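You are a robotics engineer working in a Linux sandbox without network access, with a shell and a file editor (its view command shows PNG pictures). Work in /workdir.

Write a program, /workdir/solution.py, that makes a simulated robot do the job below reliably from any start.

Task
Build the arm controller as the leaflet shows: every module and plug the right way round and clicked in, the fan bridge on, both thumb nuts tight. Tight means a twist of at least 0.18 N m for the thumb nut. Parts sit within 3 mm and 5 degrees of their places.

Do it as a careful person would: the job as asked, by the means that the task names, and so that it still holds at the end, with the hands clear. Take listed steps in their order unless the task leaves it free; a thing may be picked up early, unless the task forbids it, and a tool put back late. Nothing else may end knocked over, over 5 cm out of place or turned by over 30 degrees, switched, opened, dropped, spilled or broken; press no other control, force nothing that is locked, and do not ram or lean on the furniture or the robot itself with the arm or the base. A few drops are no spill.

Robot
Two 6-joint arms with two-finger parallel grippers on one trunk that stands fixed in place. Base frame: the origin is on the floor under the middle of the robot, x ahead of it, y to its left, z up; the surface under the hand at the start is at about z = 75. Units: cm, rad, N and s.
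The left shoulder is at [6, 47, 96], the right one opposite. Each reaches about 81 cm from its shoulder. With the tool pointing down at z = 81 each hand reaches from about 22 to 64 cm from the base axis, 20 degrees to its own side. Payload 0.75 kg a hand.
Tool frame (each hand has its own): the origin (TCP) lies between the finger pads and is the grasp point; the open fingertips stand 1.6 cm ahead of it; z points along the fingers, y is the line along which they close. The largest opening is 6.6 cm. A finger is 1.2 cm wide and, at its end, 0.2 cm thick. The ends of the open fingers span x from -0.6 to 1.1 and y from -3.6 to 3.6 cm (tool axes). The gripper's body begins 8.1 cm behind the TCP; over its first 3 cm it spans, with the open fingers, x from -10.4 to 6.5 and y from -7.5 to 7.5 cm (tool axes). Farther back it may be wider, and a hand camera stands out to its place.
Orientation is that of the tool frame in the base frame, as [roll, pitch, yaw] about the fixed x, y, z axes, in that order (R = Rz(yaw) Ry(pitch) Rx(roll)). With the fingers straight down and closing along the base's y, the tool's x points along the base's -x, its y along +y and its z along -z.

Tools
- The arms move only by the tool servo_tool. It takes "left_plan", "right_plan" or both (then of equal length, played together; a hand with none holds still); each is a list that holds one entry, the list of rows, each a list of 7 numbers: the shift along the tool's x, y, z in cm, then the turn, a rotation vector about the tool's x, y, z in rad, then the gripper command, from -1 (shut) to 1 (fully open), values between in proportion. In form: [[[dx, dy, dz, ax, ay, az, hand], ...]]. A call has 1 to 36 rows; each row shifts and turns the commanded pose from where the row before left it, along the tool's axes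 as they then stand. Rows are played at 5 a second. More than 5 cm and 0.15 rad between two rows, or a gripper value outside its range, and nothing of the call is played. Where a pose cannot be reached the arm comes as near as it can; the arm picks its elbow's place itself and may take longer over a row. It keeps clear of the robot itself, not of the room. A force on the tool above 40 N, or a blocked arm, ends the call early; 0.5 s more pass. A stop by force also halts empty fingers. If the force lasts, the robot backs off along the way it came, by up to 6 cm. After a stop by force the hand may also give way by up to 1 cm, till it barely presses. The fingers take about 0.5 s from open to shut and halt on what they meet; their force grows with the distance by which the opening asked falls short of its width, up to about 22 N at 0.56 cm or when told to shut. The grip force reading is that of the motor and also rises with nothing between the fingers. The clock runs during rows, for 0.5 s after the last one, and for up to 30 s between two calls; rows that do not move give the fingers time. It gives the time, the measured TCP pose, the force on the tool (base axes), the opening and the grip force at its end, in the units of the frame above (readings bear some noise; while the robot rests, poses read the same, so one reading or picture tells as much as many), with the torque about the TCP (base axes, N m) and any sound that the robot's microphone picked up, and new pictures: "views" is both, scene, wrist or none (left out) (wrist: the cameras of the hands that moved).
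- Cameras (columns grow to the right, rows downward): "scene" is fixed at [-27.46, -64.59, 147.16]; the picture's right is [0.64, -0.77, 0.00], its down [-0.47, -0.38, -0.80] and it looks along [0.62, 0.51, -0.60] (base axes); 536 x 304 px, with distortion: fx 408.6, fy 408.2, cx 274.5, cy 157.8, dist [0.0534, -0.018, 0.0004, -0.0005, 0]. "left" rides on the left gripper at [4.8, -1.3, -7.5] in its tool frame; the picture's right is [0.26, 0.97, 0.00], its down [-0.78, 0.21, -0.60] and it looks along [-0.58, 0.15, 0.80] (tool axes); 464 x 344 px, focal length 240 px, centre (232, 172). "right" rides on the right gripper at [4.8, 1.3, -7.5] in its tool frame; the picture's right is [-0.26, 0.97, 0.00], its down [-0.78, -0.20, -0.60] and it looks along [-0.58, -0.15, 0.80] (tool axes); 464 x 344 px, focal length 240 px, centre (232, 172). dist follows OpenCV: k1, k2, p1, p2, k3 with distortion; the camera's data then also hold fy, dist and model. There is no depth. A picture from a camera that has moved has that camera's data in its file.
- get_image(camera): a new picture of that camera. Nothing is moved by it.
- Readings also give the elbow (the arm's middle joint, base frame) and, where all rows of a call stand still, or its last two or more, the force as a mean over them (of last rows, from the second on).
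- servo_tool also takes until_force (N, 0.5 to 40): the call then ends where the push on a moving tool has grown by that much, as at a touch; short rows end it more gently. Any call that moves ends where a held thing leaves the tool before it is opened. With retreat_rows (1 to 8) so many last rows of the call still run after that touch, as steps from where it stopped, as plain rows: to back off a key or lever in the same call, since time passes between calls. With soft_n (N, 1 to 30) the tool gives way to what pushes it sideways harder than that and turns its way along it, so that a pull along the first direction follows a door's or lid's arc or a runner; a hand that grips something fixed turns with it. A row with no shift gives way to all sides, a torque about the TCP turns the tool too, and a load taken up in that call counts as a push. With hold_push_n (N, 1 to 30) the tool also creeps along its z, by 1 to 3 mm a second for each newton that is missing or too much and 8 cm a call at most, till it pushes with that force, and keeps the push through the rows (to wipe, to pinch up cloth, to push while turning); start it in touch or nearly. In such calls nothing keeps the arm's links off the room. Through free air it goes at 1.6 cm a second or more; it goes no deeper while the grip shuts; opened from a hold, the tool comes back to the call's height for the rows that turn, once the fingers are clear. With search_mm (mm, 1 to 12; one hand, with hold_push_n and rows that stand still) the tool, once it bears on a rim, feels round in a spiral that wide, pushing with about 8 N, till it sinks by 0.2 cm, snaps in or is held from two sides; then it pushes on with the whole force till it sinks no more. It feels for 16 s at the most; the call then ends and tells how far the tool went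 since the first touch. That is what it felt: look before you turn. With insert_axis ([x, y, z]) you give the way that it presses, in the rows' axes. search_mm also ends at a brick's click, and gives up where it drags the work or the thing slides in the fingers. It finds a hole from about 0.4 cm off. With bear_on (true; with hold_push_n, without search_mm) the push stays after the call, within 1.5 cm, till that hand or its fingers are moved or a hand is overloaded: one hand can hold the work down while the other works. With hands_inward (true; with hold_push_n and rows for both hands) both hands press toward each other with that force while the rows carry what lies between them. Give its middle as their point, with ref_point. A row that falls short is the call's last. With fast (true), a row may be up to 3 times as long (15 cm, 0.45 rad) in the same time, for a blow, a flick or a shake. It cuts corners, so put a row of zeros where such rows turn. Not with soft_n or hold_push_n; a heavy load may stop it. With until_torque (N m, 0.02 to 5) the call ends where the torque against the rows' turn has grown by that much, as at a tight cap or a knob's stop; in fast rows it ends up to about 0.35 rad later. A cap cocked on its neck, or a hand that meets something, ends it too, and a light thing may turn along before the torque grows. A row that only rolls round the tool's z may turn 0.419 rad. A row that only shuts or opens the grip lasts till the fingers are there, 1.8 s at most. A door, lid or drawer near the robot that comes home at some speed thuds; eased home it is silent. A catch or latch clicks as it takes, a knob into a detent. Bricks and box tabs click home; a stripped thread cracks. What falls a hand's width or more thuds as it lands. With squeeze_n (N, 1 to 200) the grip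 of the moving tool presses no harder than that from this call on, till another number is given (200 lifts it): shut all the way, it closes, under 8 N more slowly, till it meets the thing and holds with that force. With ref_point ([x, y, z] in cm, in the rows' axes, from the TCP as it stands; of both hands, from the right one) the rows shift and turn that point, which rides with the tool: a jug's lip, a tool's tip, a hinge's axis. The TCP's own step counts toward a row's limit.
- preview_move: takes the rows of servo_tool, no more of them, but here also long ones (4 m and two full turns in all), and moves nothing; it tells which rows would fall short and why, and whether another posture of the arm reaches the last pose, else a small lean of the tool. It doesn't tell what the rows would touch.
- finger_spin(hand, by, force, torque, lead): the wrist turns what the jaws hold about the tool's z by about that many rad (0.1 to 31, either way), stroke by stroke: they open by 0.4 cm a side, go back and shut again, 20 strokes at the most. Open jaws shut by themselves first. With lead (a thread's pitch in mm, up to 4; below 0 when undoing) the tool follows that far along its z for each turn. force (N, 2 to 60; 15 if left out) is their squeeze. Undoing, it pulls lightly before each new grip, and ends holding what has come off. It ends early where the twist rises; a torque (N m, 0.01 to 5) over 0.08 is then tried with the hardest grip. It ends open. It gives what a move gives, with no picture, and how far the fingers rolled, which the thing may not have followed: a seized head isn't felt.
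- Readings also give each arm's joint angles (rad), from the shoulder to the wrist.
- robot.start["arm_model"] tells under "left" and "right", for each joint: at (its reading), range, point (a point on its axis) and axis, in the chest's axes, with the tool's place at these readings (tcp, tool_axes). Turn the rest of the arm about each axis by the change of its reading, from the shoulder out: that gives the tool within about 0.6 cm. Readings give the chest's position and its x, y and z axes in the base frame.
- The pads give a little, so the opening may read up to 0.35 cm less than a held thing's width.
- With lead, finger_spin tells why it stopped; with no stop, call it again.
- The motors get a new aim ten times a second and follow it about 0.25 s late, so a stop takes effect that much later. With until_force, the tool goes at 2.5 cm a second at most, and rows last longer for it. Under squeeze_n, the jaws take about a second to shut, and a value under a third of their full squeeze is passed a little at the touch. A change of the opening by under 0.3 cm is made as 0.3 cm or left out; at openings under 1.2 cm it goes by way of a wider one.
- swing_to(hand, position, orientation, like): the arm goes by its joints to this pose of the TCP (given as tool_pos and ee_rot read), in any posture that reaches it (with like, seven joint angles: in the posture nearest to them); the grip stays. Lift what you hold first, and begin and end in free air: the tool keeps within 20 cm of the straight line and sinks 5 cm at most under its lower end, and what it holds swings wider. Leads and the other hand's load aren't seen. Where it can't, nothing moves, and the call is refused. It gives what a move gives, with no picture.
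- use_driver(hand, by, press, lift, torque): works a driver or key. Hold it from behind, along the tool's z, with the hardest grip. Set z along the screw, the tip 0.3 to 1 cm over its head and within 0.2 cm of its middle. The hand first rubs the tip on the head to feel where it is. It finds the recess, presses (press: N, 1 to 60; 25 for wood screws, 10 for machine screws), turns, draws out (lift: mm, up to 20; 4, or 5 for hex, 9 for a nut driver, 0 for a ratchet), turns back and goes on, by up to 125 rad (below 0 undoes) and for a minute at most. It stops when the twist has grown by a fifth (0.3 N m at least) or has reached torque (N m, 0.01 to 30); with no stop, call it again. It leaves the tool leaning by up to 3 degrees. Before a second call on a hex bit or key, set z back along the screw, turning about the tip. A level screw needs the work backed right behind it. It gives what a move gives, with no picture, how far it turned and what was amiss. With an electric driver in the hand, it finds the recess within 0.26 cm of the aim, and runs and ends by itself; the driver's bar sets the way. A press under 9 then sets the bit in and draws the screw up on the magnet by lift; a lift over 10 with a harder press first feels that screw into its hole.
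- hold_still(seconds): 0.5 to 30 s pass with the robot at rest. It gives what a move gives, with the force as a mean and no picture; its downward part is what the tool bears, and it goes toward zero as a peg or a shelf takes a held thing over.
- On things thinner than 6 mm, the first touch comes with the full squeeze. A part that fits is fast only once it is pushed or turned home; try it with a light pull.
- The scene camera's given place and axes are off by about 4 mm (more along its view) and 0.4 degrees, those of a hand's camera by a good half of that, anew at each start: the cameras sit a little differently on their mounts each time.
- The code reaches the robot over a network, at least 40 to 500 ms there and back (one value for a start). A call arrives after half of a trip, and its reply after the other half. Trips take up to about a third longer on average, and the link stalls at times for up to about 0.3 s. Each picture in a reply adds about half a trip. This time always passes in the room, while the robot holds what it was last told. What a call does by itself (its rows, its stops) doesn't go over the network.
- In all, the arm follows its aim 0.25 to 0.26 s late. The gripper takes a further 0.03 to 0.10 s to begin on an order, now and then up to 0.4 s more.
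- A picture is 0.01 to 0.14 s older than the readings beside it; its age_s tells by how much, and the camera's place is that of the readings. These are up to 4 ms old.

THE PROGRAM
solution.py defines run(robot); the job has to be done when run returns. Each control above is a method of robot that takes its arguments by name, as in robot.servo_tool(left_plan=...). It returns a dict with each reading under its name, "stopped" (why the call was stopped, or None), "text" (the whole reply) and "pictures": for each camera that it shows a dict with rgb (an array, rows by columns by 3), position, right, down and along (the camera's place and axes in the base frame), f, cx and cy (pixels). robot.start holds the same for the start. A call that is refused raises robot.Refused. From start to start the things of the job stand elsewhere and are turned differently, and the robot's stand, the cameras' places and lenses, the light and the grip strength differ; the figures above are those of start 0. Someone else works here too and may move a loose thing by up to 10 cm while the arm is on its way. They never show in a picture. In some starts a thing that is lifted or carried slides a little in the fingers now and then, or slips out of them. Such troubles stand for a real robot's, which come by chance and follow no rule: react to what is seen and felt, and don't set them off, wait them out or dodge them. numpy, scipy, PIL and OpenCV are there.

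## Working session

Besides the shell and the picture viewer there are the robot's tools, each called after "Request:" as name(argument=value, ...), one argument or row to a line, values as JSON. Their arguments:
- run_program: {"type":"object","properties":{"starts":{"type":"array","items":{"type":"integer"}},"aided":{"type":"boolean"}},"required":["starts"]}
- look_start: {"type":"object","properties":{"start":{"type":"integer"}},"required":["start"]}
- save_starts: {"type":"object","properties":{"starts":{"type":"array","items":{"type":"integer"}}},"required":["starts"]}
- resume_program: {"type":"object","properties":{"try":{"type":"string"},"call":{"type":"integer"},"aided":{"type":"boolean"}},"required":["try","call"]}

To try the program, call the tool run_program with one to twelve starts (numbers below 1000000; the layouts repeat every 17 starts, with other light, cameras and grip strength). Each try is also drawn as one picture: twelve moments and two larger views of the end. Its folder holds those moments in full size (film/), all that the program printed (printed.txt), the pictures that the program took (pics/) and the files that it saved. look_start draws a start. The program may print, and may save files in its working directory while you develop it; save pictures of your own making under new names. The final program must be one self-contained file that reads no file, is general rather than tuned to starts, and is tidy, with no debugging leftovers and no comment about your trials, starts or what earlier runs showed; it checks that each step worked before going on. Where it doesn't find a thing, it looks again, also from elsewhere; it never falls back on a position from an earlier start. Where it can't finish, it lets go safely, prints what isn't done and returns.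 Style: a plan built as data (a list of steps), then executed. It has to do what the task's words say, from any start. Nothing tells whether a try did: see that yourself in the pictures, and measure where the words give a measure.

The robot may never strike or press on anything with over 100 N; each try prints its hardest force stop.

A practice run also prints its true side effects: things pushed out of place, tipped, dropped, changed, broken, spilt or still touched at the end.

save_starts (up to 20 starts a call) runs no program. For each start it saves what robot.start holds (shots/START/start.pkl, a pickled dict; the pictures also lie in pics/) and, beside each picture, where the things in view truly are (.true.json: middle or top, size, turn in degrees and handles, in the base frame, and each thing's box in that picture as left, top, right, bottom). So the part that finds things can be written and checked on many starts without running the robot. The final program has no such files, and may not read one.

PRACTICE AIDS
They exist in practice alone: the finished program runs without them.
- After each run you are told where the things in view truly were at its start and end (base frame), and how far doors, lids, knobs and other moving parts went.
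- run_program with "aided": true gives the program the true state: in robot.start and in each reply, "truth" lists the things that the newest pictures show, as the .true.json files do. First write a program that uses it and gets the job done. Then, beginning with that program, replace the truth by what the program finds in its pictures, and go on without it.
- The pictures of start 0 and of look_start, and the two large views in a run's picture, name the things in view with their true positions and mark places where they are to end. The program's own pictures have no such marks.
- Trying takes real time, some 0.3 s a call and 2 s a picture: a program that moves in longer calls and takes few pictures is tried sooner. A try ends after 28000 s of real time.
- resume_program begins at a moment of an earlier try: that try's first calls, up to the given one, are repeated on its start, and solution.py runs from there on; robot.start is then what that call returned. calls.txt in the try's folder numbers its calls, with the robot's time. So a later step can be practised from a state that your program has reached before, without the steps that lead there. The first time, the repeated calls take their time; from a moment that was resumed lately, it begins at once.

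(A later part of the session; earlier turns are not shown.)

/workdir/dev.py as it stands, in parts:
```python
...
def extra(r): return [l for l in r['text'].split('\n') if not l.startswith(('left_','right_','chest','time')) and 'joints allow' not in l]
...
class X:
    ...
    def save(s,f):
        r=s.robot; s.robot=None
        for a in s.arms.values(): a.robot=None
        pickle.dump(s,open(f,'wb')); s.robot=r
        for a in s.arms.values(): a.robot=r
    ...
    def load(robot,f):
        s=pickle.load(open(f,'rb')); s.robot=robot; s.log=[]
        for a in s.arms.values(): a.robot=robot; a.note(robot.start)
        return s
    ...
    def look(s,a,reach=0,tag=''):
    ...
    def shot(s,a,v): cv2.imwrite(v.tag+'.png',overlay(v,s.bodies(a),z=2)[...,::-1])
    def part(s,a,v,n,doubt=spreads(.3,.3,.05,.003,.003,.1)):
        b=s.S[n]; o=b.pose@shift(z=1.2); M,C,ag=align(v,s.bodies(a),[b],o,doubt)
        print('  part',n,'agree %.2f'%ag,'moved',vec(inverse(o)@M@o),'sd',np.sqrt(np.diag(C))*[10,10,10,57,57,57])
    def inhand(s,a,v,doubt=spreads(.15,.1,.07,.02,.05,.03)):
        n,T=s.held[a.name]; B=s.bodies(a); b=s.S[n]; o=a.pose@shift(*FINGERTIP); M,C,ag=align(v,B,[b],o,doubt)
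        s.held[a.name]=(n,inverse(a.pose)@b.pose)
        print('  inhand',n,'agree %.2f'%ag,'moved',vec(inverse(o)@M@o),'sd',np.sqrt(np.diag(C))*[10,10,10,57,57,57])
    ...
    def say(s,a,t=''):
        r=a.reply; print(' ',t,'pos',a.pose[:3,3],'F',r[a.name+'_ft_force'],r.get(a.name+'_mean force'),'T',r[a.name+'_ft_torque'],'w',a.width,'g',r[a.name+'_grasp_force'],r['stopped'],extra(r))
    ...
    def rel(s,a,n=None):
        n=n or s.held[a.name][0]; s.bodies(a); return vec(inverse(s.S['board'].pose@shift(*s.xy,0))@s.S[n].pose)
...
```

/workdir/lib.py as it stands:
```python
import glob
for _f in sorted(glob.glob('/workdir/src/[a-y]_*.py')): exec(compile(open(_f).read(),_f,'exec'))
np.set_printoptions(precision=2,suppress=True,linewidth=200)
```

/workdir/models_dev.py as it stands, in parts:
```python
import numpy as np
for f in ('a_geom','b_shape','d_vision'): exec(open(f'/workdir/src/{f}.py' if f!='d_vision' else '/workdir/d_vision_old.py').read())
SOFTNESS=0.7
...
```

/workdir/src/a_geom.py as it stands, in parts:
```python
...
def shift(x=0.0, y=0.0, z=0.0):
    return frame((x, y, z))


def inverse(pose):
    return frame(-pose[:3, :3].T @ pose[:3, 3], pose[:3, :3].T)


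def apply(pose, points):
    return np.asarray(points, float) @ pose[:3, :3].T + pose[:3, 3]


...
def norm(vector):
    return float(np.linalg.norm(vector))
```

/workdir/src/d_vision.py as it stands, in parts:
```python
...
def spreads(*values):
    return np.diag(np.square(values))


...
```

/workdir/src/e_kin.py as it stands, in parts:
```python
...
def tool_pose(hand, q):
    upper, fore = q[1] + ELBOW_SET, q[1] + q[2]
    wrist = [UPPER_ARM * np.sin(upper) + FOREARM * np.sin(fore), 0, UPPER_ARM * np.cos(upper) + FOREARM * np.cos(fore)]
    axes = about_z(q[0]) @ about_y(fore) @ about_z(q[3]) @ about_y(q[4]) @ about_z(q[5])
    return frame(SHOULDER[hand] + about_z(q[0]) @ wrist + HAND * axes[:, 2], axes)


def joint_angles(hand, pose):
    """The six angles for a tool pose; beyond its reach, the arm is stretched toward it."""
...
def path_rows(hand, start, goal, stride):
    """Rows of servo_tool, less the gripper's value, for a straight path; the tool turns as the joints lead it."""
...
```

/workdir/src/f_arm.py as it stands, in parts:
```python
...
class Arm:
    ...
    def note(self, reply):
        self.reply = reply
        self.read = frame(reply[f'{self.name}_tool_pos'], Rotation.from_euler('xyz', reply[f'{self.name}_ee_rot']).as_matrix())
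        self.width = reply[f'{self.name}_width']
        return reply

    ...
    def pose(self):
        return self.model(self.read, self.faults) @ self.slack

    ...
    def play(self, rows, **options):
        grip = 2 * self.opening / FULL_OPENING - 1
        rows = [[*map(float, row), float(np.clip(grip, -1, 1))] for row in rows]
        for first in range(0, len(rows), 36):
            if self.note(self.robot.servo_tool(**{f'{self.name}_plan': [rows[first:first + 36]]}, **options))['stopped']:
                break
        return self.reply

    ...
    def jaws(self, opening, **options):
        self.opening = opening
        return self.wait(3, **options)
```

```bash
cd /workdir; cat runs/011_start105/printed.txt | cut -c1-250 | head -8; cat runs/011_start105/calls.txt | tail -20; cat >> dev.py <<'E'
from scipy.optimize import least_squares
def frozen(a,p):
    q=joint_angles(a.name,a.read); f=lambda d: tool_pose(a.name,q+np.r_[d,0,0,0])
    return f(least_squares(lambda d:f(d)[:3,3]-p,np.zeros(3)).x)
def go(a,*aims,stride=1.0,still=1,**o):
    aims=[a.read]+list(aims)
    return a.play(np.vstack([path_rows(a.name,p,q,stride) for p,q in zip(aims,aims[1:])]+[np.zeros((still,6))]),**o)
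def qq(a): return joint_angles(a.name,a.read)*1000
E
cat > solution.py <<'E'
import sys; sys.path.insert(0,'/workdir')
from dev import *
def run(robot):
    x=X.load(robot,'/workdir/state_nut.pkl'); a=x.arms['right']; S=x.S
    at=lambda z,dx=0,dy=0: S['board'].pose@shift(x.xy[0]+dx,x.xy[1]+dy,z)@inverse(x.held[a.name][1])
    q0=qq(a)
    def rep(t): print(t,x.rel(a)[:3],'q',qq(a)-q0,'F',a.reply['right_ft_force'],extra(a.reply))
    for k in range(40):
        e=x.rel(a)[:3]/10
        dz=-0.15 if norm(e[:2])<0.06 else np.clip(6.05-e[2],-0.15,0.1)
        if a.reply['right_ft_force'][2]>7: dz=0
        go(a,frozen(a,a.read[:3,3]+[-e[0],-e[1],dz]),stride=0.3); rep('%d %.2f'%(k,dz))
        if x.rel(a)[2]<58 and a.reply['right_ft_force'][2]>7: break
    v=x.look(a,0,'nut_down'); x.inhand(a,v); x.shot(a,v); print(x.rel(a))
    x.save('/workdir/state_nut3.pkl')
E
```

```text
[1.018, 0.73, 0.0, 1.201, 0.003, 1.196, 0.206]
  settled 4 [ 0.1   0.31 -1.76] [ 0.06  0.06 -0.06]
  [ 0.11  0.28 61.25 -0.08 -0.    0.07] pos [33.83 -2.57 83.36] F [2.0, 4.2, -2.5] None T [0.07, -0.03, 0.02] w 2.43 g 29.7 None []
  [ 0.11  0.28 61.45 -0.08 -0.    0.07] pos [33.83 -2.57 83.38] F [2.3, 4.4, -1.2] None T [-0.07, -0.02, 0.06] w 2.43 g 30.2 None []
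  [ 1.94  2.75 59.91  0.81 -0.56 -0.06] pos [34.   -2.36 83.23] F [-0.1, 0.3, 8.1] [1.47, 2.8, 2.93] T [-0.24, 0.15, 0.04] w 2.43 g 30.1 None []
  [ 4.07  4.05 59.58  1.86 -1.06  0.62] pos [34.19 -2.26 83.21] F [-2.3, -2.6, 10.2] [0.02, -0.08, 8.92] T [-0.23, 0.18, -0.01] w 2.43 g 29.8 None ['the right tool went since the first touch: [0.17, 0.09, -0.04]']
121.2
look right nut_down agree 0.53 corr [ 0.21  0.28  0.21 -0.02 -0.22 -0.07] sd [0.11 0.12 0.24 0.12 0.12 0.06]
61 93.7 s servo_tool
62 94.9 s servo_tool
63 96.2 s servo_tool
64 97.4 s servo_tool
65 98.6 s servo_tool
66 99.8 s servo_tool
67 101.0 s servo_tool
68 102.3 s servo_tool
69 104.2 s servo_tool
70 121.2 s servo_tool
71 121.5 s get_image
72 124.0 s servo_tool
73 125.9 s servo_tool
74 127.8 s servo_tool
75 129.6 s servo_tool
76 129.9 s get_image
77 131.7 s servo_tool
78 133.3 s servo_tool
79 134.7 s servo_tool
80 135.0 s get_image
```

Request:
resume_program(
  try="009_start105",
  call=62,
)

```text
start 105: the program ran to its end; ended at 114 s after 16 calls; force stops 0; side effects: wc nut is still touched; picture: runs/012_start105/film.png
truly, at the start (base frame, cm): fan bridge middle [43.2, 5.0, 76.2], turned -90.0 degrees; processor module middle [41.5, 23.0, 76.3], turned -90.0 degrees; regulator module middle [42.5, -9.0, 76.4], turned -90.0 degrees; relay middle [42.5, -16.0, 76.6], turned -90.0 degrees; driver module middle [35.0, 18.5, 76.5], turned -90.0 degrees; driver module middle [35.0, 25.5, 76.5], turned -90.0 degrees; driver module middle [28.5, 18.5, 76.5], turned -90.0 degrees; terminal plug middle [28.0, -8.5, 76.5], turned -90.0 degrees; terminal plug middle [28.0, -15.5, 76.5], turned -90.0 degrees; thumb nut middle [35.2, -8.5, 76.1], turned -90.0 degrees; thumb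 nut middle [35.2, -15.5, 76.1], turned -90.0 degrees; controller board middle [32.7, 5.0, 78.4], turned -90.0 degrees; antistatic work tray middle [35.5, 5.0, 75.5], turned -90.0 degrees; motor power cord middle [56.3, 24.2, 75.8]; barrel power plug middle [57.0, 4.7, 76.1], turned -124.0 degrees; controller leaflet middle [43.9, -44.9, 88.3], turned -99.0 degrees
truly, at the end (base frame, cm): fan bridge middle [33.6, 5.1, 80.8], turned -90.0 degrees; processor module middle [41.5, 23.0, 76.3], turned -90.0 degrees; regulator module middle [42.5, -9.0, 76.4], turned -90.0 degrees; relay middle [42.5, -16.0, 76.6], turned -90.0 degrees; driver module middle [35.0, 18.5, 76.5], turned -90.0 degrees; driver module middle [35.0, 25.5, 76.5], turned -90.0 degrees; driver module middle [28.5, 18.5, 76.5], turned -90.0 degrees; terminal plug middle [28.0, -8.5, 76.5], turned -90.0 degrees; terminal plug middle [28.0, -15.5, 76.5], turned -90.0 degrees; thumb nut middle [33.6, -2.8, 81.7], turned -93.0 degrees; thumb nut middle [35.2, -15.5, 76.1], turned -90.0 degrees; controller board middle [32.7, 5.0, 78.4], turned -90.0 degrees; antistatic work tray middle [35.5, 5.0, 75.5], turned -90.0 degrees; barrel power plug middle [57.0, 4.7, 76.1], turned -124.0 degrees; barrel power jack middle [59.6, 2.9, 76.0], turned -124.0 degrees; yellow link wire middle [63.1, -9.4, 75.5]
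0 -0.15 [ 0.16  0.79 63.99] q [ 0.22  1.37 -0.05 -0.22 -2.29  0.29] F [1.0, 1.1, 1.3] []
1 -0.15 [ 0.06  0.39 62.98] q [-0.02  1.33  3.59 -0.21 -5.9   0.03] F [0.3, 0.4, 0.4] []
2 -0.15 [-0.6   0.43 62.2 ] q [-0.24  1.56  6.02  3.19 -8.19 -1.48] F [-0.6, 0.1, 0.7] []
3 -0.15 [-0.5  -0.19 60.32] q [ 0.27  6.24  3.97 -0.15 -6.09  0.31] F [-0.2, -0.6, 1.4] []
4 -0.15 [-0.82 -0.5  58.62] q [ 0.38  7.85  7.02  0.08 -9.78  0.32] F [-1.2, -0.7, 1.8] []
5 0.10 [-1.05 -0.72 58.34] q [ 0.34  8.69  6.51  0.53 -8.14 -0.88] F [-1.5, -2.7, 1.1] []
6 0.10 [-0.67 -0.26 57.96] q [ 0.03 12.93 -0.05  0.97 -3.86 -1.32] F [-2.5, -3.5, 0.7] []
7 0.10 [-0.37  0.14 58.46] q [-0.05 14.02 -3.89  0.97 -1.11 -1.39] F [-4.1, -4.8, 0.2] []
8 -0.15 [-0.2  -0.19 57.57] q [-0.83 16.16 -4.7   1.42 -0.47 -3.34] F [-3.1, -4.5, 1.3] []
9 -0.15 [-0.55 -0.33 55.79] q [-0.68 19.94 -5.41  2.08 -0.61 -3.43] F [-4.6, -8.5, 2.5] []
10 0.10 [-0.55 -0.33 55.79] q [-0.68 19.94 -5.41  2.08 -0.61 -3.43] F [-3.6, -7.8, 0.3] []
11 0.10 [-0.48 -0.31 55.83] q [ -0.31  23.56 -12.25   0.84   6.93  -2.56] F [-5.4, -7.0, -0.1] []
12 -0.15 [-0.38 -0.32 55.83] q [ -0.47  23.75 -12.61   0.84   7.1   -2.72] F [-4.8, -6.6, 0.9] []
13 -0.15 [-0.39 -0.23 55.73] q [ -0.45  24.92 -14.45   1.06   8.76  -2.77] F [-8.0, -9.6, 4.6] []
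14 -0.15 [-0.27 -0.17 55.67] q [ -1.35  28.46 -20.77   2.96  15.25  -4.32] F [-9.4, -14.3, 8.3] []
look right nut_down agree 0.50 corr [ 0.22  0.53  0.27 -0.03 -0.17  0.04] sd [0.12 0.12 0.2  0.12 0.12 0.07]
  inhand nut agree 0.67 moved [ 0.27 -0.03 -0.1   0.07 -1.44  0.18] sd [0.36 0.2  0.45 0.97 1.1  1.32]
[-0.74 -0.3  55.87 -0.46 -0.15 -0.58]
```

```bash
cd /workdir; cat runs/012_start105/printed.txt | cut -c1-250
```

```text
0 -0.15 [ 0.16  0.79 63.99] q [ 0.22  1.37 -0.05 -0.22 -2.29  0.29] F [1.0, 1.1, 1.3] []
1 -0.15 [ 0.06  0.39 62.98] q [-0.02  1.33  3.59 -0.21 -5.9   0.03] F [0.3, 0.4, 0.4] []
2 -0.15 [-0.6   0.43 62.2 ] q [-0.24  1.56  6.02  3.19 -8.19 -1.48] F [-0.6, 0.1, 0.7] []
3 -0.15 [-0.5  -0.19 60.32] q [ 0.27  6.24  3.97 -0.15 -6.09  0.31] F [-0.2, -0.6, 1.4] []
4 -0.15 [-0.82 -0.5  58.62] q [ 0.38  7.85  7.02  0.08 -9.78  0.32] F [-1.2, -0.7, 1.8] []
5 0.10 [-1.05 -0.72 58.34] q [ 0.34  8.69  6.51  0.53 -8.14 -0.88] F [-1.5, -2.7, 1.1] []
6 0.10 [-0.67 -0.26 57.96] q [ 0.03 12.93 -0.05  0.97 -3.86 -1.32] F [-2.5, -3.5, 0.7] []
7 0.10 [-0.37  0.14 58.46] q [-0.05 14.02 -3.89  0.97 -1.11 -1.39] F [-4.1, -4.8, 0.2] []
8 -0.15 [-0.2  -0.19 57.57] q [-0.83 16.16 -4.7   1.42 -0.47 -3.34] F [-3.1, -4.5, 1.3] []
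9 -0.15 [-0.55 -0.33 55.79] q [-0.68 19.94 -5.41  2.08 -0.61 -3.43] F [-4.6, -8.5, 2.5] []
10 0.10 [-0.55 -0.33 55.79] q [-0.68 19.94 -5.41  2.08 -0.61 -3.43] F [-3.6, -7.8, 0.3] []
11 0.10 [-0.48 -0.31 55.83] q [ -0.31  23.56 -12.25   0.84   6.93  -2.56] F [-5.4, -7.0, -0.1] []
12 -0.15 [-0.38 -0.32 55.83] q [ -0.47  23.75 -12.61   0.84   7.1   -2.72] F [-4.8, -6.6, 0.9] []
13 -0.15 [-0.39 -0.23 55.73] q [ -0.45  24.92 -14.45   1.06   8.76  -2.77] F [-8.0, -9.6, 4.6] []
14 -0.15 [-0.27 -0.17 55.67] q [ -1.35  28.46 -20.77   2.96  15.25  -4.32] F [-9.4, -14.3, 8.3] []
look right nut_down agree 0.50 corr [ 0.22  0.53  0.27 -0.03 -0.17  0.04] sd [0.12 0.12 0.2  0.12 0.12 0.07]
  inhand nut agree 0.67 moved [ 0.27 -0.03 -0.1   0.07 -1.44  0.18] sd [0.36 0.2  0.45 0.97 1.1  1.32]
[-0.74 -0.3  55.87 -0.46 -0.15 -0.58]
```

```bash
cd /workdir; tail -3 runs/012_start105/calls.txt; cat >> dev.py <<'E'
def jac(h,q):
    T=tool_pose(h,q); J=[]
    for d in np.eye(6):
        U=tool_pose(h,q+1e-5*d); J.append(np.r_[(U[:3,3]-T[:3,3])/100,Rotation.from_matrix(U[:3,:3]@T[:3,:3].T).as_rotvec()]*1e5)
    return np.array(J).T
def wrench(a):
    r=a.reply; f=[k for k in r if k.startswith(a.name) and 'mean' in k]
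    return np.r_[r[f[0]] if f else r[a.name+'_ft_force'],r[a.name+'_ft_torque']]
def dq_move(a,dq,still=2,**o):
    q=joint_angles(a.name,a.read); return go(a,tool_pose(a.name,q+dq),still=still,**o)
E
cat > solution.py <<'E'
import sys; sys.path.insert(0,'/workdir')
from dev import *
def run(robot):
    x=X.load(robot,'/workdir/state_nut3.pkl'); a=x.arms['right']; S=x.S
    q0=joint_angles(a.name,a.read); c=np.zeros(6); D=[]
    def step(dq):
        nonlocal c
        dq=np.array(dq)/1000; c=c+dq; dq_move(a,dq,3); q=joint_angles(a.name,a.read); w=wrench(a); tau=-jac(a.name,q).T@w
        print('c',c*1000,'q',(q-q0)*1000,'w',w,'tau',tau,x.rel(a)[:3]); D.append((c,q-q0,w,tau))
    step([0]*6); print([k for k in a.reply])
    for dq in ([0,0,12,0,0,0],[0,0,12,0,0,0],[0,10,0,0,0,0],[0,10,0,0,0,0],[0,0,12,0,0,0],[0,10,0,0,0,0],[0,0,12,0,0,0],
        [15,0,0,0,0,0],[-15,0,0,0,0,0],[-15,0,0,0,0,0],[15,0,0,0,0,0],[0,0,0,25,0,0],[0,0,0,-25,0,0],[0,0,0,-25,0,0],[0,0,0,25,0,0],[0,0,0,0,25,0],[0,0,0,0,-25,0],[0,0,0,0,-25,0],[0,0,0,0,25,0],
        [0,-10,-12,0,0,0],[0,-10,-12,0,0,0]): step(dq)
    pickle.dump(D,open('D.pkl','wb'))
    x.save('/workdir/state_nut4.pkl')
E
```

```text
76 112.0 s servo_tool
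77 113.2 s servo_tool
78 113.5 s get_image
```

Request:
resume_program(
  try="012_start105",
  call=78,
)

```text
start 105: the program ran to its end; ended at 149 s after 22 calls; force stops 0; side effects: wc bridge is still touched; wc nut is still touched; picture: runs/013_start105/film.png
truly, at the start (base frame, cm): fan bridge middle [43.2, 5.0, 76.2], turned -90.0 degrees; processor module middle [41.5, 23.0, 76.3], turned -90.0 degrees; regulator module middle [42.5, -9.0, 76.4], turned -90.0 degrees; relay middle [42.5, -16.0, 76.6], turned -90.0 degrees; driver module middle [35.0, 18.5, 76.5], turned -90.0 degrees; driver module middle [35.0, 25.5, 76.5], turned -90.0 degrees; driver module middle [28.5, 18.5, 76.5], turned -90.0 degrees; terminal plug middle [28.0, -8.5, 76.5], turned -90.0 degrees; terminal plug middle [28.0, -15.5, 76.5], turned -90.0 degrees; thumb nut middle [35.2, -8.5, 76.1], turned -90.0 degrees; thumb nut middle [35.2, -15.5, 76.1], turned -90.0 degrees; controller board middle [32.7, 5.0, 78.4], turned -90.0 degrees; antistatic work tray middle [35.5, 5.0, 75.5], turned -90.0 degrees; motor power cord middle [56.3, 24.2, 75.8]; barrel power plug middle [57.0, 4.7, 76.1], turned -124.0 degrees; controller leaflet middle [43.9, -44.9, 88.3], turned -99.0 degrees
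truly, at the end (base frame, cm): fan bridge middle [33.6, 5.1, 80.8], turned -90.0 degrees; processor module middle [41.5, 23.0, 76.3], turned -90.0 degrees; regulator module middle [42.5, -9.0, 76.4], turned -90.0 degrees; driver module middle [35.0, 18.5, 76.5], turned -90.0 degrees; driver module middle [35.0, 25.5, 76.5], turned -90.0 degrees; driver module middle [28.5, 18.5, 76.5], turned -90.0 degrees; terminal plug middle [28.0, -8.5, 76.5], turned -90.0 degrees; terminal plug middle [28.0, -15.5, 76.5], turned -90.0 degrees; thumb nut middle [33.6, -2.9, 81.7], turned -91.0 degrees; thumb nut middle [35.2, -15.5, 76.1], turned -90.0 degrees; controller board middle [32.7, 5.0, 78.4], turned -90.0 degrees; antistatic work tray middle [35.5, 5.0, 75.5], turned -90.0 degrees; barrel power plug middle [57.0, 4.7, 76.1], turned -124.0 degrees; barrel power jack middle [59.6, 2.9, 76.0], turned -124.0 degrees; yellow link wire middle [63.1, -9.4, 75.5]; white return wire middle [63.8, -7.2, 75.4]
04] [-0.84 -0.35 51.03]
c [15. 30. 48.  0.  0.  0.] q [  0.87   3.31  12.35  -1.03 -20.59   6.12] w [ 3.    3.78 18.54 -0.01  0.11 -0.03] tau [ 0.34 10.37  6.58 -0.01  0.89 -0.03] [-0.97 -0.33 50.82]
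c [ 0. 30. 48.  0.  0.  0.] q [  0.3    2.98  14.06   0.02 -22.18   6.14] w [ 2.81  6.34 19.22 -0.13  0.09 -0.06] tau [-0.43 10.92  7.33 -0.23  1.21 -0.06] [-0.98 -0.51 50.52]
c [-15.  30.  48.   0.   0.   0.] q [ -2.24   1.68  17.3    6.59 -24.36   2.12] w [ 1.75  7.4  18.91 -0.13  0.12 -0.02] tau [-1.24 10.78  7.33 -0.54  1.26 -0.02] [-1.19 -0.81 50.34]
c [ 0. 30. 48.  0.  0.  0.] q [ -1.98   2.08  17.25   6.6  -24.71   2.37] w [ 1.61  4.69 18.68  0.03  0.1  -0.08] tau [-0.49 10.48  6.67 -0.38  0.94 -0.08] [-1.29 -0.71 50.14]
c [ 0. 30. 48. 25.  0.  0.] q [ -7.81   7.23  14.56  23.4  -21.28   0.35] w [ 2.75  3.63 17.48 -0.12  0.04  0.05] tau [0.18 9.71 6.13 0.02 0.76 0.05] [-1.95 -0.95 48.36]
c [ 0. 30. 48.  0.  0.  0.] q [ -1.41   7.34  15.19   5.84 -21.67   5.25] w [ 0.95  3.18 16.74  0.05  0.04  0.  ] tau [-0.45  9.28  5.65 -0.26  0.64  0.  ] [-1.86 -1.31 47.99]
c [  0.  30.  48. -25.   0.   0.] q [  7.51   8.71  13.65 -18.52 -20.8    7.31] w [ 1.64  7.14 18.1  -0.1   0.18 -0.08] tau [-1.15 10.32  7.   -0.51  1.18 -0.08] [-1.53 -1.48 47.59]
c [ 0. 30. 48.  0.  0.  0.] q [  0.35   8.84  14.82   0.54 -21.74   3.99] w [ 1.29  3.15 17.63 -0.04  0.05  0.03] tau [-0.32  9.69  5.86 -0.14  0.58  0.03] [-1.77 -1.51 47.27]
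c [ 0. 30. 48.  0. 25.  0.] q [  0.08  13.75   9.9    2.66 -11.89  -1.  ] w [ 4.85  9.88 12.35  0.15 -0.2  -0.05] tau [-0.49  8.26  7.06 -0.16  2.38 -0.05] [-2.72 -2.44 46.16]
c [ 0. 30. 48.  0.  0.  0.] q [  0.9   13.26  11.16   0.18 -14.24   2.71] w [ 2.29  4.99 17.39 -0.15  0.1   0.03] tau [-0.38  9.72  6.3  -0.14  0.85  0.03] [-2.56 -2.34 46.04]
c [  0.  30.  48.   0. -25.   0.] q [  0.76  13.39  11.27  -0.04 -15.46   2.64] w [-3.12 -3.8  22.45 -0.2   0.08  0.07] tau [-0.42 10.9   4.41 -0.09 -1.25  0.07] [-2.35 -2.23 45.93]
c [ 0. 30. 48.  0.  0.  0.] q [  0.9   13.41  11.24   0.18 -14.47   2.71] w [-0.37  0.73 17.08  0.11 -0.12  0.01] tau [-0.38  9.19  4.97 -0.11  0.19  0.01] [-2.56 -2.34 45.94]
c [ 0. 20. 36.  0.  0.  0.] q [  0.74  13.45  10.8    0.17 -14.07   2.55] w [-0.84 -0.13 13.55 -0.03  0.07  0.05] tau [-0.39  6.98  3.48 -0.16 -0.22  0.05] [-2.46 -2.34 46.04]
c [ 0. 10. 24.  0.  0.  0.] q [  1.48  13.3   10.    -1.92 -12.72   4.07] w [-3.69 -3.86  5.92  0.08 -0.08  0.  ] tau [-0.59  2.49  0.09 -0.19 -0.95  0.  ] [-2.44 -2.38 46.33]
```

```bash
cd /workdir; cat runs/013_start105/printed.txt | cut -c1-330
```

```text
c [0. 0. 0. 0. 0. 0.] q [-0.06  0.51 -0.97 -0.01  0.47 -2.05] w [ -9.21 -13.71   8.27  -0.14  -0.06  -0.01] tau [-0.34  2.13 -2.86 -0.01 -3.39 -0.01] [-0.63 -0.31 56.07]
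['stopped', 'text', 'time_s', 'left_tool_pos', 'left_ee_rot', 'left_ft_force', 'left_mean force', 'left_ft_torque', 'left_width', 'left_grasp_force', 'left_joint angles', 'left_elbow', 'right_tool_pos', 'right_ee_rot', 'right_ft_force', 'right_mean force', 'right_ft_torque', 'right_width', 'right_grasp_force', 'right_joint angle
c [ 0.  0. 12.  0.  0.  0.] q [ 0.3  -0.59  1.1  -1.48 -2.27  0.81] w [-4.96 -6.86 12.02 -0.06 -0.08  0.05] tau [-0.38  5.24  0.74 -0.01 -1.7   0.05] [-0.49 -0.3  56.05]
c [ 0.  0. 24.  0.  0.  0.] q [  0.11  -4.64   8.76  -0.45 -11.19   2.2 ] w [-1.55 -0.91 12.36 -0.15  0.04  0.02] tau [-0.47  6.17  2.82 -0.12 -0.46  0.02] [-0.55 -0.19 56.01]
c [ 0. 10. 24.  0.  0.  0.] q [ -0.05  -4.45   8.4   -0.45 -11.02   2.04] w [-1.44 -1.81 16.72 -0.23  0.13  0.01] tau [-0.16  8.27  3.7  -0.06 -0.72  0.01] [-0.45 -0.19 56.01]
c [ 0. 20. 24.  0.  0.  0.] q [-0.11 -2.44  5.32 -0.02 -8.    2.85] w [-3.45 -3.9  18.73 -0.04 -0.03 -0.02] tau [-0.45  9.2   3.63 -0.15 -1.05 -0.02] [-0.48 -0.12 55.83]
c [ 0. 20. 36.  0.  0.  0.] q [ -1.18  -2.88   7.94   1.66 -12.54   1.14] w [-1.73 -1.44 19.68 -0.07 -0.07 -0.01] tau [-0.37 10.1   4.82 -0.08 -0.44 -0.01] [-0.18 -0.06 55.32]
c [ 0. 30. 36.  0.  0.  0.] q [ -1.11   1.43   8.75   2.11 -15.7    1.01] w [-0.51  0.96 19.64 -0.1   0.08 -0.04] tau [-0.46 10.32  5.52 -0.24 -0.02 -0.04] [-0.41 -0.19 52.83]
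c [ 0. 30. 48.  0.  0.  0.] q [ -1.4    2.36  13.46   4.24 -21.75   0.87] w [ 2.27  4.19 19.56 -0.12  0.08 -0.04] tau [-0.1  10.82  6.78 -0.11  0.81 -0.04] [-0.84 -0.35 51.03]
c [15. 30. 48.  0.  0.  0.] q [  0.87   3.31  12.35  -1.03 -20.59   6.12] w [ 3.    3.78 18.54 -0.01  0.11 -0.03] tau [ 0.34 10.37  6.58 -0.01  0.89 -0.03] [-0.97 -0.33 50.82]
c [ 0. 30. 48.  0.  0.  0.] q [  0.3    2.98  14.06   0.02 -22.18   6.14] w [ 2.81  6.34 19.22 -0.13  0.09 -0.06] tau [-0.43 10.92  7.33 -0.23  1.21 -0.06] [-0.98 -0.51 50.52]
c [-15.  30.  48.   0.   0.   0.] q [ -2.24   1.68  17.3    6.59 -24.36   2.12] w [ 1.75  7.4  18.91 -0.13  0.12 -0.02] tau [-1.24 10.78  7.33 -0.54  1.26 -0.02] [-1.19 -0.81 50.34]
c [ 0. 30. 48.  0.  0.  0.] q [ -1.98   2.08  17.25   6.6  -24.71   2.37] w [ 1.61  4.69 18.68  0.03  0.1  -0.08] tau [-0.49 10.48  6.67 -0.38  0.94 -0.08] [-1.29 -0.71 50.14]
c [ 0. 30. 48. 25.  0.  0.] q [ -7.81   7.23  14.56  23.4  -21.28   0.35] w [ 2.75  3.63 17.48 -0.12  0.04  0.05] tau [0.18 9.71 6.13 0.02 0.76 0.05] [-1.95 -0.95 48.36]
c [ 0. 30. 48.  0.  0.  0.] q [ -1.41   7.34  15.19   5.84 -21.67   5.25] w [ 0.95  3.18 16.74  0.05  0.04  0.  ] tau [-0.45  9.28  5.65 -0.26  0.64  0.  ] [-1.86 -1.31 47.99]
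c [  0.  30.  48. -25.   0.   0.] q [  7.51   8.71  13.65 -18.52 -20.8    7.31] w [ 1.64  7.14 18.1  -0.1   0.18 -0.08] tau [-1.15 10.32  7.   -0.51  1.18 -0.08] [-1.53 -1.48 47.59]
c [ 0. 30. 48.  0.  0.  0.] q [  0.35   8.84  14.82   0.54 -21.74   3.99] w [ 1.29  3.15 17.63 -0.04  0.05  0.03] tau [-0.32  9.69  5.86 -0.14  0.58  0.03] [-1.77 -1.51 47.27]
c [ 0. 30. 48.  0. 25.  0.] q [  0.08  13.75   9.9    2.66 -11.89  -1.  ] w [ 4.85  9.88 12.35  0.15 -0.2  -0.05] tau [-0.49  8.26  7.06 -0.16  2.38 -0.05] [-2.72 -2.44 46.16]
c [ 0. 30. 48.  0.  0.  0.] q [  0.9   13.26  11.16   0.18 -14.24   2.71] w [ 2.29  4.99 17.39 -0.15  0.1   0.03] tau [-0.38  9.72  6.3  -0.14  0.85  0.03] [-2.56 -2.34 46.04]
c [  0.  30.  48.   0. -25.   0.] q [  0.76  13.39  11.27  -0.04 -15.46   2.64] w [-3.12 -3.8  22.45 -0.2   0.08  0.07] tau [-0.42 10.9   4.41 -0.09 -1.25  0.07] [-2.35 -2.23 45.93]
c [ 0. 30. 48.  0.  0.  0.] q [  0.9   13.41  11.24   0.18 -14.47   2.71] w [-0.37  0.73 17.08  0.11 -0.12  0.01] tau [-0.38  9.19  4.97 -0.11  0.19  0.01] [-2.56 -2.34 45.94]
c [ 0. 20. 36.  0.  0.  0.] q [  0.74  13.45  10.8    0.17 -14.07   2.55] w [-0.84 -0.13 13.55 -0.03  0.07  0.05] tau [-0.39  6.98  3.48 -0.16 -0.22  0.05] [-2.46 -2.34 46.04]
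c [ 0. 10. 24.  0.  0.  0.] q [  1.48  13.3   10.    -1.92 -12.72   4.07] w [-3.69 -3.86  5.92  0.08 -0.08  0.  ] tau [-0.59  2.49  0.09 -0.19 -0.95  0.  ] [-2.44 -2.38 46.33]
```

```bash
cd /workdir; cat > solution.py <<'E'
import sys; sys.path.insert(0,'/workdir')
from dev import *
def run(robot):
    x=X.load(robot,'/workdir/state_nut3.pkl'); a=x.arms['right']; S=x.S
    dq_move(a,np.array([0,-6,14,0,0,0])/1000); x.say(a,x.rel(a))
    ref=[float(c) for c in x.held[a.name][1][:3,3]]; print(ref)
    for k in range(4):
        a.play([[0,0,0.002,0,0,0.14]]*5+[[0]*6]*2,ref_point=ref); x.say(a,x.rel(a))
    v=x.look(a,0,'nut_turned'); x.inhand(a,v); x.shot(a,v); print(x.rel(a))
    x.save('/workdir/state_nut4.pkl'); print('saved',a.reply['time_s'])
    for k in range(5):
        dq_move(a,np.array([0,-8,-5,0,0,0])/1000); x.say(a,x.rel(a))
    v=x.look(a,0,'nut_pulled'); x.inhand(a,v); x.shot(a,v); print(x.rel(a))
E
```

```text
(no output)
```

Request:
resume_program(
  try="012_start105",
  call=78,
)

```text
start 105: the program ran to its end; ended at 132 s after 12 calls; force stops 0; side effects: wc nut is still touched; picture: runs/014_start105/film.png
truly, at the start (base frame, cm): fan bridge middle [43.2, 5.0, 76.2], turned -90.0 degrees; processor module middle [41.5, 23.0, 76.3], turned -90.0 degrees; regulator module middle [42.5, -9.0, 76.4], turned -90.0 degrees; relay middle [42.5, -16.0, 76.6], turned -90.0 degrees; driver module middle [35.0, 18.5, 76.5], turned -90.0 degrees; driver module middle [35.0, 25.5, 76.5], turned -90.0 degrees; driver module middle [28.5, 18.5, 76.5], turned -90.0 degrees; terminal plug middle [28.0, -8.5, 76.5], turned -90.0 degrees; terminal plug middle [28.0, -15.5, 76.5], turned -90.0 degrees; thumb nut middle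 [35.2, -8.5, 76.1], turned -90.0 degrees; thumb nut middle [35.2, -15.5, 76.1], turned -90.0 degrees; controller board middle [32.7, 5.0, 78.4], turned -90.0 degrees; antistatic work tray middle [35.5, 5.0, 75.5], turned -90.0 degrees; motor power cord middle [56.3, 24.2, 75.8]; barrel power plug middle [57.0, 4.7, 76.1], turned -124.0 degrees; controller leaflet middle [43.9, -44.9, 88.3], turned -99.0 degrees
truly, at the end (base frame, cm): fan bridge middle [33.9, 5.2, 80.9], turned -88.0 degrees; processor module middle [41.5, 23.0, 76.3], turned -90.0 degrees; regulator module middle [42.5, -9.0, 76.4], turned -90.0 degrees; relay middle [42.5, -16.0, 76.6], turned -90.0 degrees; driver module middle [35.0, 18.5, 76.5], turned -90.0 degrees; driver module middle [35.0, 25.5, 76.5], turned -90.0 degrees; driver module middle [28.5, 18.5, 76.5], turned -90.0 degrees; terminal plug middle [28.0, -8.5, 76.5], turned -90.0 degrees; terminal plug middle [28.0, -15.5, 76.5], turned -90.0 degrees; thumb nut middle [34.1, -2.7, 81.9], turned 109.0 degrees; thumb nut middle [35.2, -15.5, 76.1], turned -90.0 degrees; controller board middle [33.0, 5.1, 78.5], turned -88.0 degrees; antistatic work tray middle [35.5, 5.0, 75.5], turned -90.0 degrees; barrel power jack middle [59.6, 2.9, 76.0], turned -124.0 degrees; table tennis ball middle [63.7, -18.0, 81.6], turned -90.0 degrees; small plastic cup middle [63.7, -18.0, 77.4], turned -90.0 degrees
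  [-0.51 -0.18 55.85 -0.38 -0.23 -0.58] pos [33.81 -2.57 82.8 ] F [-2.9, -3.4, 12.5] [-2.99, -4.0, 12.24] T [-0.31, 0.2, 0.0] w 2.43 g 30.1 None []
[0.38282583943937354, 0.004747397255705721, 1.829810838567866]
  [ -0.15   0.07  55.55  -1.62  -0.55 -40.15] pos [33.95 -2.78 82.77] F [-5.3, -6.5, 6.5] [-2.18, -2.38, 9.95] T [0.05, 0.0, 0.05] w 2.43 g 30.3 None []
  [  0.42   0.07  55.2   -2.74  -0.65 -80.26] pos [33.94 -3.04 82.74] F [-1.4, -0.9, 11.0] [-2.67, -3.01, 10.06] T [-0.11, 0.19, 0.09] w 2.44 g 29.9 None []
  [   0.72   -0.22   54.91   -3.91   -0.84 -120.35] pos [33.75 -3.22 82.72] F [-0.7, -0.5, 9.2] [-2.11, -2.02, 9.74] T [-0.17, 0.1, 0.04] w 2.44 g 30.3 None []
  [   0.55   -0.45   54.74   -5.38   -0.86 -160.84] pos [33.47 -3.21 82.71] F [-1.0, 0.6, 9.2] [-1.27, -0.67, 9.54] T [-0.2, 0.03, 0.05] w 2.43 g 29.8 None []
look right nut_turned agree 0.63 corr [-0.71 -1.24 -0.44 -0.75  0.11  0.04] sd [0.12 0.08 0.12 0.09 0.16 0.08]
  inhand nut agree 0.51 moved [-0.07 -0.35 -0.05 -0.11  1.14  0.07] sd [0.36 0.21 0.44 1.   1.28 1.39]
[  -1.33   -0.39   55.48   -3.27    0.04 -160.96]
saved 123.9
  [  -1.39   -0.31   55.48   -3.13   -0.05 -160.97] pos [33.28 -3.21 82.78] F [-2.0, -3.6, 2.3] [-3.09, -3.06, 1.92] T [-0.06, 0.17, 0.03] w 2.43 g 30.1 None []
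  [  -1.29   -0.31   55.58   -3.13   -0.05 -160.97] pos [33.29 -3.21 82.79] F [-2.7, -2.7, -3.3] [-2.64, -3.1, -3.79] T [-0.15, 0.09, 0.01] w 2.43 g 30.0 None []
  [  -0.61    0.08   56.47   -2.83   -0.06 -160.97] pos [33.36 -3.17 82.87] F [-2.9, -6.4, -8.7] [-4.04, -5.74, -8.25] T [0.0, -0.08, 0.05] w 2.43 g 30.1 None []
  [  -0.32    0.18   56.77   -2.83   -0.06 -160.97] pos [33.39 -3.16 82.9 ] F [-4.3, -4.5, -9.2] [-3.46, -4.75, -8.7] T [-0.17, -0.09, 0.0] w 2.43 g 29.9 None []
  [   3.15    1.16   57.74   -2.1     0.43 -161.15] pos [33.72 -3.08 83.  ] F [1.4, 2.3, -10.0] [0.46, 0.64, -9.2] T [-0.26, -0.02, 0.05] w 2.43 g 29.8 None []
look right nut_pulled agree 0.48 corr [-1.06 -3.74  0.71 -0.48 -0.49  0.28] sd [0.12 0.09 0.15 0.09 0.15 0.09]
  inhand nut agree 0.53 moved [ 0.13  0.08 -0.18 -0.05 -0.5   0.02] sd [0.35 0.21 0.43 1.   1.25 1.37]
[  -0.24    1.83   56.93   -2.63   -0.98 -161.4 ]
```

```bash
cd /workdir; cat runs/014_start105/printed.txt | cut -c1-330
```

```text
  [-0.51 -0.18 55.85 -0.38 -0.23 -0.58] pos [33.81 -2.57 82.8 ] F [-2.9, -3.4, 12.5] [-2.99, -4.0, 12.24] T [-0.31, 0.2, 0.0] w 2.43 g 30.1 None []
[0.38282583943937354, 0.004747397255705721, 1.829810838567866]
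  [ -0.15   0.07  55.55  -1.62  -0.55 -40.15] pos [33.95 -2.78 82.77] F [-5.3, -6.5, 6.5] [-2.18, -2.38, 9.95] T [0.05, 0.0, 0.05] w 2.43 g 30.3 None []
  [  0.42   0.07  55.2   -2.74  -0.65 -80.26] pos [33.94 -3.04 82.74] F [-1.4, -0.9, 11.0] [-2.67, -3.01, 10.06] T [-0.11, 0.19, 0.09] w 2.44 g 29.9 None []
  [   0.72   -0.22   54.91   -3.91   -0.84 -120.35] pos [33.75 -3.22 82.72] F [-0.7, -0.5, 9.2] [-2.11, -2.02, 9.74] T [-0.17, 0.1, 0.04] w 2.44 g 30.3 None []
  [   0.55   -0.45   54.74   -5.38   -0.86 -160.84] pos [33.47 -3.21 82.71] F [-1.0, 0.6, 9.2] [-1.27, -0.67, 9.54] T [-0.2, 0.03, 0.05] w 2.43 g 29.8 None []
look right nut_turned agree 0.63 corr [-0.71 -1.24 -0.44 -0.75  0.11  0.04] sd [0.12 0.08 0.12 0.09 0.16 0.08]
  inhand nut agree 0.51 moved [-0.07 -0.35 -0.05 -0.11  1.14  0.07] sd [0.36 0.21 0.44 1.   1.28 1.39]
[  -1.33   -0.39   55.48   -3.27    0.04 -160.96]
saved 123.9
  [  -1.39   -0.31   55.48   -3.13   -0.05 -160.97] pos [33.28 -3.21 82.78] F [-2.0, -3.6, 2.3] [-3.09, -3.06, 1.92] T [-0.06, 0.17, 0.03] w 2.43 g 30.1 None []
  [  -1.29   -0.31   55.58   -3.13   -0.05 -160.97] pos [33.29 -3.21 82.79] F [-2.7, -2.7, -3.3] [-2.64, -3.1, -3.79] T [-0.15, 0.09, 0.01] w 2.43 g 30.0 None []
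  [  -0.61    0.08   56.47   -2.83   -0.06 -160.97] pos [33.36 -3.17 82.87] F [-2.9, -6.4, -8.7] [-4.04, -5.74, -8.25] T [0.0, -0.08, 0.05] w 2.43 g 30.1 None []
  [  -0.32    0.18   56.77   -2.83   -0.06 -160.97] pos [33.39 -3.16 82.9 ] F [-4.3, -4.5, -9.2] [-3.46, -4.75, -8.7] T [-0.17, -0.09, 0.0] w 2.43 g 29.9 None []
  [   3.15    1.16   57.74   -2.1     0.43 -161.15] pos [33.72 -3.08 83.  ] F [1.4, 2.3, -10.0] [0.46, 0.64, -9.2] T [-0.26, -0.02, 0.05] w 2.43 g 29.8 None []
look right nut_pulled agree 0.48 corr [-1.06 -3.74  0.71 -0.48 -0.49  0.28] sd [0.12 0.09 0.15 0.09 0.15 0.09]
  inhand nut agree 0.53 moved [ 0.13  0.08 -0.18 -0.05 -0.5   0.02] sd [0.35 0.21 0.43 1.   1.25 1.37]
[  -0.24    1.83   56.93   -2.63   -0.98 -161.4 ]
```

```bash
cd /workdir; tail -8 runs/014_start105/calls.txt; cat > solution.py <<'E'
import sys; sys.path.insert(0,'/workdir')
from dev import *
def run(robot):
    x=X.load(robot,'/workdir/state_nut4.pkl'); a=x.arms['right']; S=x.S
    dq_move(a,np.array([0,-12,-6,0,0,0])/1000); x.say(a,x.rel(a))
    a.jaws(3.5); x.say(a,'open'); del x.held['right']; S['nut'].pose=S['board'].pose@shift(*x.xy,5.55)
    q=joint_angles(a.name,a.read); q[5]=0; go(a,tool_pose(a.name,q)); x.say(a,'back')
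    v=x.look(a,0,'nut_free'); x.part(a,v,'nut',spreads(.03,.03,.2,.003,.003,.003)); x.shot(a,v); print(x.rel(a,'nut'))
    for k in range(6):
        e=apply(inverse(S['nut'].pose),apply(a.pose,(0,0,1.5)))-(0,0,0.45); print(e*10)
        if norm(e[:2])<0.05 and abs(e[2])<0.1: break
        go(a,frozen(a,a.read[:3,3]-np.clip(e,-.2,.2)))
    for k in range(4):
        r=a.note(robot.finger_spin(hand='right',by=12.6,force=15,torque=0.22,lead=1.0)); x.say(a,r['time_s']); print(r['right_joint angles'],apply(inverse(S['nut'].pose),apply(a.pose,(0,0,1.5)))*10)
        v=x.look(a,0,'nut_spun');  x.part(a,v,'nut',spreads(.03,.03,.2,.003,.003,.003)); x.shot(a,v); print(x.rel(a,'nut'))
E
```

```text
83 123.9 s servo_tool
84 124.2 s get_image
85 126.2 s servo_tool
86 127.6 s servo_tool
87 129.0 s servo_tool
88 130.4 s servo_tool
89 131.8 s servo_tool
90 132.2 s get_image
```

Request:
resume_program(
  try="014_start105",
  call=84,
)

```text
start 105: the program ran to its end; ended at 381 s after 17 calls; force stops 0; side effects: none; picture: runs/015_start105/film.png
truly, at the start (base frame, cm): fan bridge middle [43.2, 5.0, 76.2], turned -90.0 degrees; processor module middle [41.5, 23.0, 76.3], turned -90.0 degrees; regulator module middle [42.5, -9.0, 76.4], turned -90.0 degrees; relay middle [42.5, -16.0, 76.6], turned -90.0 degrees; driver module middle [35.0, 18.5, 76.5], turned -90.0 degrees; driver module middle [35.0, 25.5, 76.5], turned -90.0 degrees; driver module middle [28.5, 18.5, 76.5], turned -90.0 degrees; terminal plug middle [28.0, -8.5, 76.5], turned -90.0 degrees; terminal plug middle [28.0, -15.5, 76.5], turned -90.0 degrees; thumb nut middle [35.2, -8.5, 76.1], turned -90.0 degrees; thumb nut middle [35.2, -15.5, 76.1], turned -90.0 degrees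; controller board middle [32.7, 5.0, 78.4], turned -90.0 degrees; antistatic work tray middle [35.5, 5.0, 75.5], turned -90.0 degrees; motor power cord middle [56.3, 24.2, 75.8]; barrel power plug middle [57.0, 4.7, 76.1], turned -124.0 degrees; controller leaflet middle [43.9, -44.9, 88.3], turned -99.0 degrees
truly, at the end (base frame, cm): fan bridge middle [33.5, 5.0, 80.8], turned -91.0 degrees; processor module middle [41.5, 23.0, 76.3], turned -90.0 degrees; regulator module middle [42.5, -9.0, 76.4], turned -90.0 degrees; relay middle [42.5, -16.0, 76.6], turned -90.0 degrees; driver module middle [35.0, 18.5, 76.5], turned -90.0 degrees; driver module middle [35.0, 25.5, 76.5], turned -90.0 degrees; driver module middle [28.5, 18.5, 76.5], turned -90.0 degrees; terminal plug middle [28.0, -8.5, 76.5], turned -90.0 degrees; terminal plug middle [28.0, -15.5, 76.5], turned -90.0 degrees; thumb nut middle [33.3, -3.0, 81.1], turned -111.0 degrees; thumb nut middle [35.2, -15.5, 76.1], turned -90.0 degrees; controller board middle [32.6, 4.9, 78.4], turned -91.0 degrees; antistatic work tray middle [35.5, 5.0, 75.5], turned -90.0 degrees; barrel power plug middle [57.0, 4.7, 76.1], turned -124.0 degrees; barrel power jack middle [59.6, 2.9, 76.0], turned -124.0 degrees; red spare wire middle [63.0, 3.4, 75.9]
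-2.92, -0.39] T [-0.05, 0.07, 0.0] w 3.54 g 0.2 None []
  back pos [33.89 -3.04 83.04] F [0.1, 0.6, 0.8] None T [-0.08, 0.05, 0.01] w 3.54 g 0.1 None []
look right nut_free agree 0.55 corr [0.63 0.73 0.29 0.05 0.1  0.13] sd [0.13 0.12 0.18 0.11 0.13 0.07]
  part nut agree 0.77 moved [-0.48  0.   -0.63  0.01 -0.02 -0.  ] sd [0.14 0.15 0.36 0.17 0.17 0.17]
[-0.48  0.01 54.87  0.01 -0.02 -0.  ]
[ 2.49 -2.26  1.45]
[ 2.2  -1.23  1.44]
[ 0.85 -0.02  1.44]
[-0.03  0.5   1.43]
[0.18 0.71 0.53]
[-0.46 -0.06 -0.15]
  201.5 pos [33.52 -3.05 83.3 ] F [1.3, 1.7, -1.0] [0.74, 1.62, -1.07] T [0.05, -0.01, -0.01] w 6.59 g 0.0 None ['fingers rolled: 12.043', 'strokes: 5']
[1.018, 0.73, 0.0, 1.216, 0.003, 1.199, 2.733] [ 0.03 -2.31  9.11]
look right nut_spun agree 0.71 corr [-0.04 -0.45 -0.45 -0.33 -0.19  0.03] sd [0.21 0.09 0.16 0.08 0.19 0.08]
  part nut agree 0.52 moved [-0.34  0.23 -0.44  0.    0.    0.  ] sd [0.14 0.19 0.38 0.17 0.17 0.17]
[-0.82  0.23 54.42  0.02 -0.02 -0.  ]
  264.2 pos [33.18 -2.77 82.35] F [-1.7, -0.9, -0.3] [-1.38, -2.58, -1.3] T [0.09, 0.0, -0.03] w 5.95 g 0.1 None ['fingers rolled: 8.203', 'strokes: 6']
[1.023, 0.754, 0.0, 1.206, 0.01, 1.19, 2.522] [-3.05  0.14  0.12]
look right nut_spun agree 0.64 corr [ 1.12  2.06 -0.5  -0.36 -0.01 -0.5 ] sd [0.19 0.08 0.13 0.08 0.19 0.08]
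  part nut agree 0.50 moved [-0.09 -0.01 -1.16  0.02 -0.   -0.  ] sd [0.1  0.21 0.35 0.17 0.17 0.17]
[-0.9   0.22 53.27  0.04 -0.03 -0.  ]
  327.5 pos [33.31 -2.9  82.2 ] F [-2.5, -3.9, -0.3] [-1.84, -3.03, -0.39] T [0.06, -0.07, -0.01] w 5.86 g 0.1 None ['fingers rolled: 8.552', 'strokes: 6']
[1.021, 0.742, 0.0, 1.234, 0.012, 1.168, 2.651] [-1.58 -1.   -0.21]
look right nut_spun agree 0.62 corr [ 1.3   2.15 -0.19 -0.28  0.1  -0.52] sd [0.18 0.08 0.14 0.08 0.19 0.09]
  part nut agree 0.49 moved [-0.13  0.11 -1.41  0.    0.    0.  ] sd [0.12 0.2  0.36 0.17 0.17 0.17]
[-1.03  0.34 51.86  0.04 -0.02 -0.  ]
  380.4 pos [33.05 -3.26 82.23] F [-1.8, -2.6, 0.1] [-1.66, -3.04, 0.45] T [0.01, 0.04, -0.02] w 5.88 g 0.0 the twist at the wrist rose to the torque asked for ['fingers rolled: 7.505', 'strokes: 5', 'stopped: the twist at the wrist rose to the torque asked for']
[1.021, 0.737, 0.0, 1.243, 0.007, 1.173, -0.298] [-4.29 -4.91  1.47]
look right nut_spun agree 0.64 corr [-1.2  -1.22  0.16  0.4   0.24 -0.46] sd [0.08 0.09 0.13 0.09 0.08 0.05]
  part nut agree 0.60 moved [-0.08 -0.43 -2.45  0.02 -0.02 -0.  ] sd [0.13 0.18 0.35 0.17 0.17 0.17]
[-1.1  -0.09 49.41  0.06 -0.05 -0.  ]
```

```bash
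cd /workdir; cat runs/015_start105/printed.txt | cut -c1-430
```

```text
  [  -1.49   -0.41   55.68   -3.13   -0.05 -160.97] pos [33.27 -3.22 82.8 ] F [-4.8, -5.9, -1.1] [-4.1, -5.05, 0.43] T [0.06, 0.02, 0.0] w 2.43 g 30.2 None []
  open pos [33.47 -3.2  82.86] F [-2.1, -2.0, -0.3] [-2.07, -2.92, -0.39] T [-0.05, 0.07, 0.0] w 3.54 g 0.2 None []
  back pos [33.89 -3.04 83.04] F [0.1, 0.6, 0.8] None T [-0.08, 0.05, 0.01] w 3.54 g 0.1 None []
look right nut_free agree 0.55 corr [0.63 0.73 0.29 0.05 0.1  0.13] sd [0.13 0.12 0.18 0.11 0.13 0.07]
  part nut agree 0.77 moved [-0.48  0.   -0.63  0.01 -0.02 -0.  ] sd [0.14 0.15 0.36 0.17 0.17 0.17]
[-0.48  0.01 54.87  0.01 -0.02 -0.  ]
[ 2.49 -2.26  1.45]
[ 2.2  -1.23  1.44]
[ 0.85 -0.02  1.44]
[-0.03  0.5   1.43]
[0.18 0.71 0.53]
[-0.46 -0.06 -0.15]
  201.5 pos [33.52 -3.05 83.3 ] F [1.3, 1.7, -1.0] [0.74, 1.62, -1.07] T [0.05, -0.01, -0.01] w 6.59 g 0.0 None ['fingers rolled: 12.043', 'strokes: 5']
[1.018, 0.73, 0.0, 1.216, 0.003, 1.199, 2.733] [ 0.03 -2.31  9.11]
look right nut_spun agree 0.71 corr [-0.04 -0.45 -0.45 -0.33 -0.19  0.03] sd [0.21 0.09 0.16 0.08 0.19 0.08]
  part nut agree 0.52 moved [-0.34  0.23 -0.44  0.    0.    0.  ] sd [0.14 0.19 0.38 0.17 0.17 0.17]
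[-0.82  0.23 54.42  0.02 -0.02 -0.  ]
  264.2 pos [33.18 -2.77 82.35] F [-1.7, -0.9, -0.3] [-1.38, -2.58, -1.3] T [0.09, 0.0, -0.03] w 5.95 g 0.1 None ['fingers rolled: 8.203', 'strokes: 6']
[1.023, 0.754, 0.0, 1.206, 0.01, 1.19, 2.522] [-3.05  0.14  0.12]
look right nut_spun agree 0.64 corr [ 1.12  2.06 -0.5  -0.36 -0.01 -0.5 ] sd [0.19 0.08 0.13 0.08 0.19 0.08]
  part nut agree 0.50 moved [-0.09 -0.01 -1.16  0.02 -0.   -0.  ] sd [0.1  0.21 0.35 0.17 0.17 0.17]
[-0.9   0.22 53.27  0.04 -0.03 -0.  ]
  327.5 pos [33.31 -2.9  82.2 ] F [-2.5, -3.9, -0.3] [-1.84, -3.03, -0.39] T [0.06, -0.07, -0.01] w 5.86 g 0.1 None ['fingers rolled: 8.552', 'strokes: 6']
[1.021, 0.742, 0.0, 1.234, 0.012, 1.168, 2.651] [-1.58 -1.   -0.21]
look right nut_spun agree 0.62 corr [ 1.3   2.15 -0.19 -0.28  0.1  -0.52] sd [0.18 0.08 0.14 0.08 0.19 0.09]
  part nut agree 0.49 moved [-0.13  0.11 -1.41  0.    0.    0.  ] sd [0.12 0.2  0.36 0.17 0.17 0.17]
[-1.03  0.34 51.86  0.04 -0.02 -0.  ]
  380.4 pos [33.05 -3.26 82.23] F [-1.8, -2.6, 0.1] [-1.66, -3.04, 0.45] T [0.01, 0.04, -0.02] w 5.88 g 0.0 the twist at the wrist rose to the torque asked for ['fingers rolled: 7.505', 'strokes: 5', 'stopped: the twist at the wrist rose to the torque asked for']
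[1.021, 0.737, 0.0, 1.243, 0.007, 1.173, -0.298] [-4.29 -4.91  1.47]
look right nut_spun agree 0.64 corr [-1.2  -1.22  0.16  0.4   0.24 -0.46] sd [0.08 0.09 0.13 0.09 0.08 0.05]
  part nut agree 0.60 moved [-0.08 -0.43 -2.45  0.02 -0.02 -0.  ] sd [0.13 0.18 0.35 0.17 0.17 0.17]
[-1.1  -0.09 49.41  0.06 -0.05 -0.  ]
```

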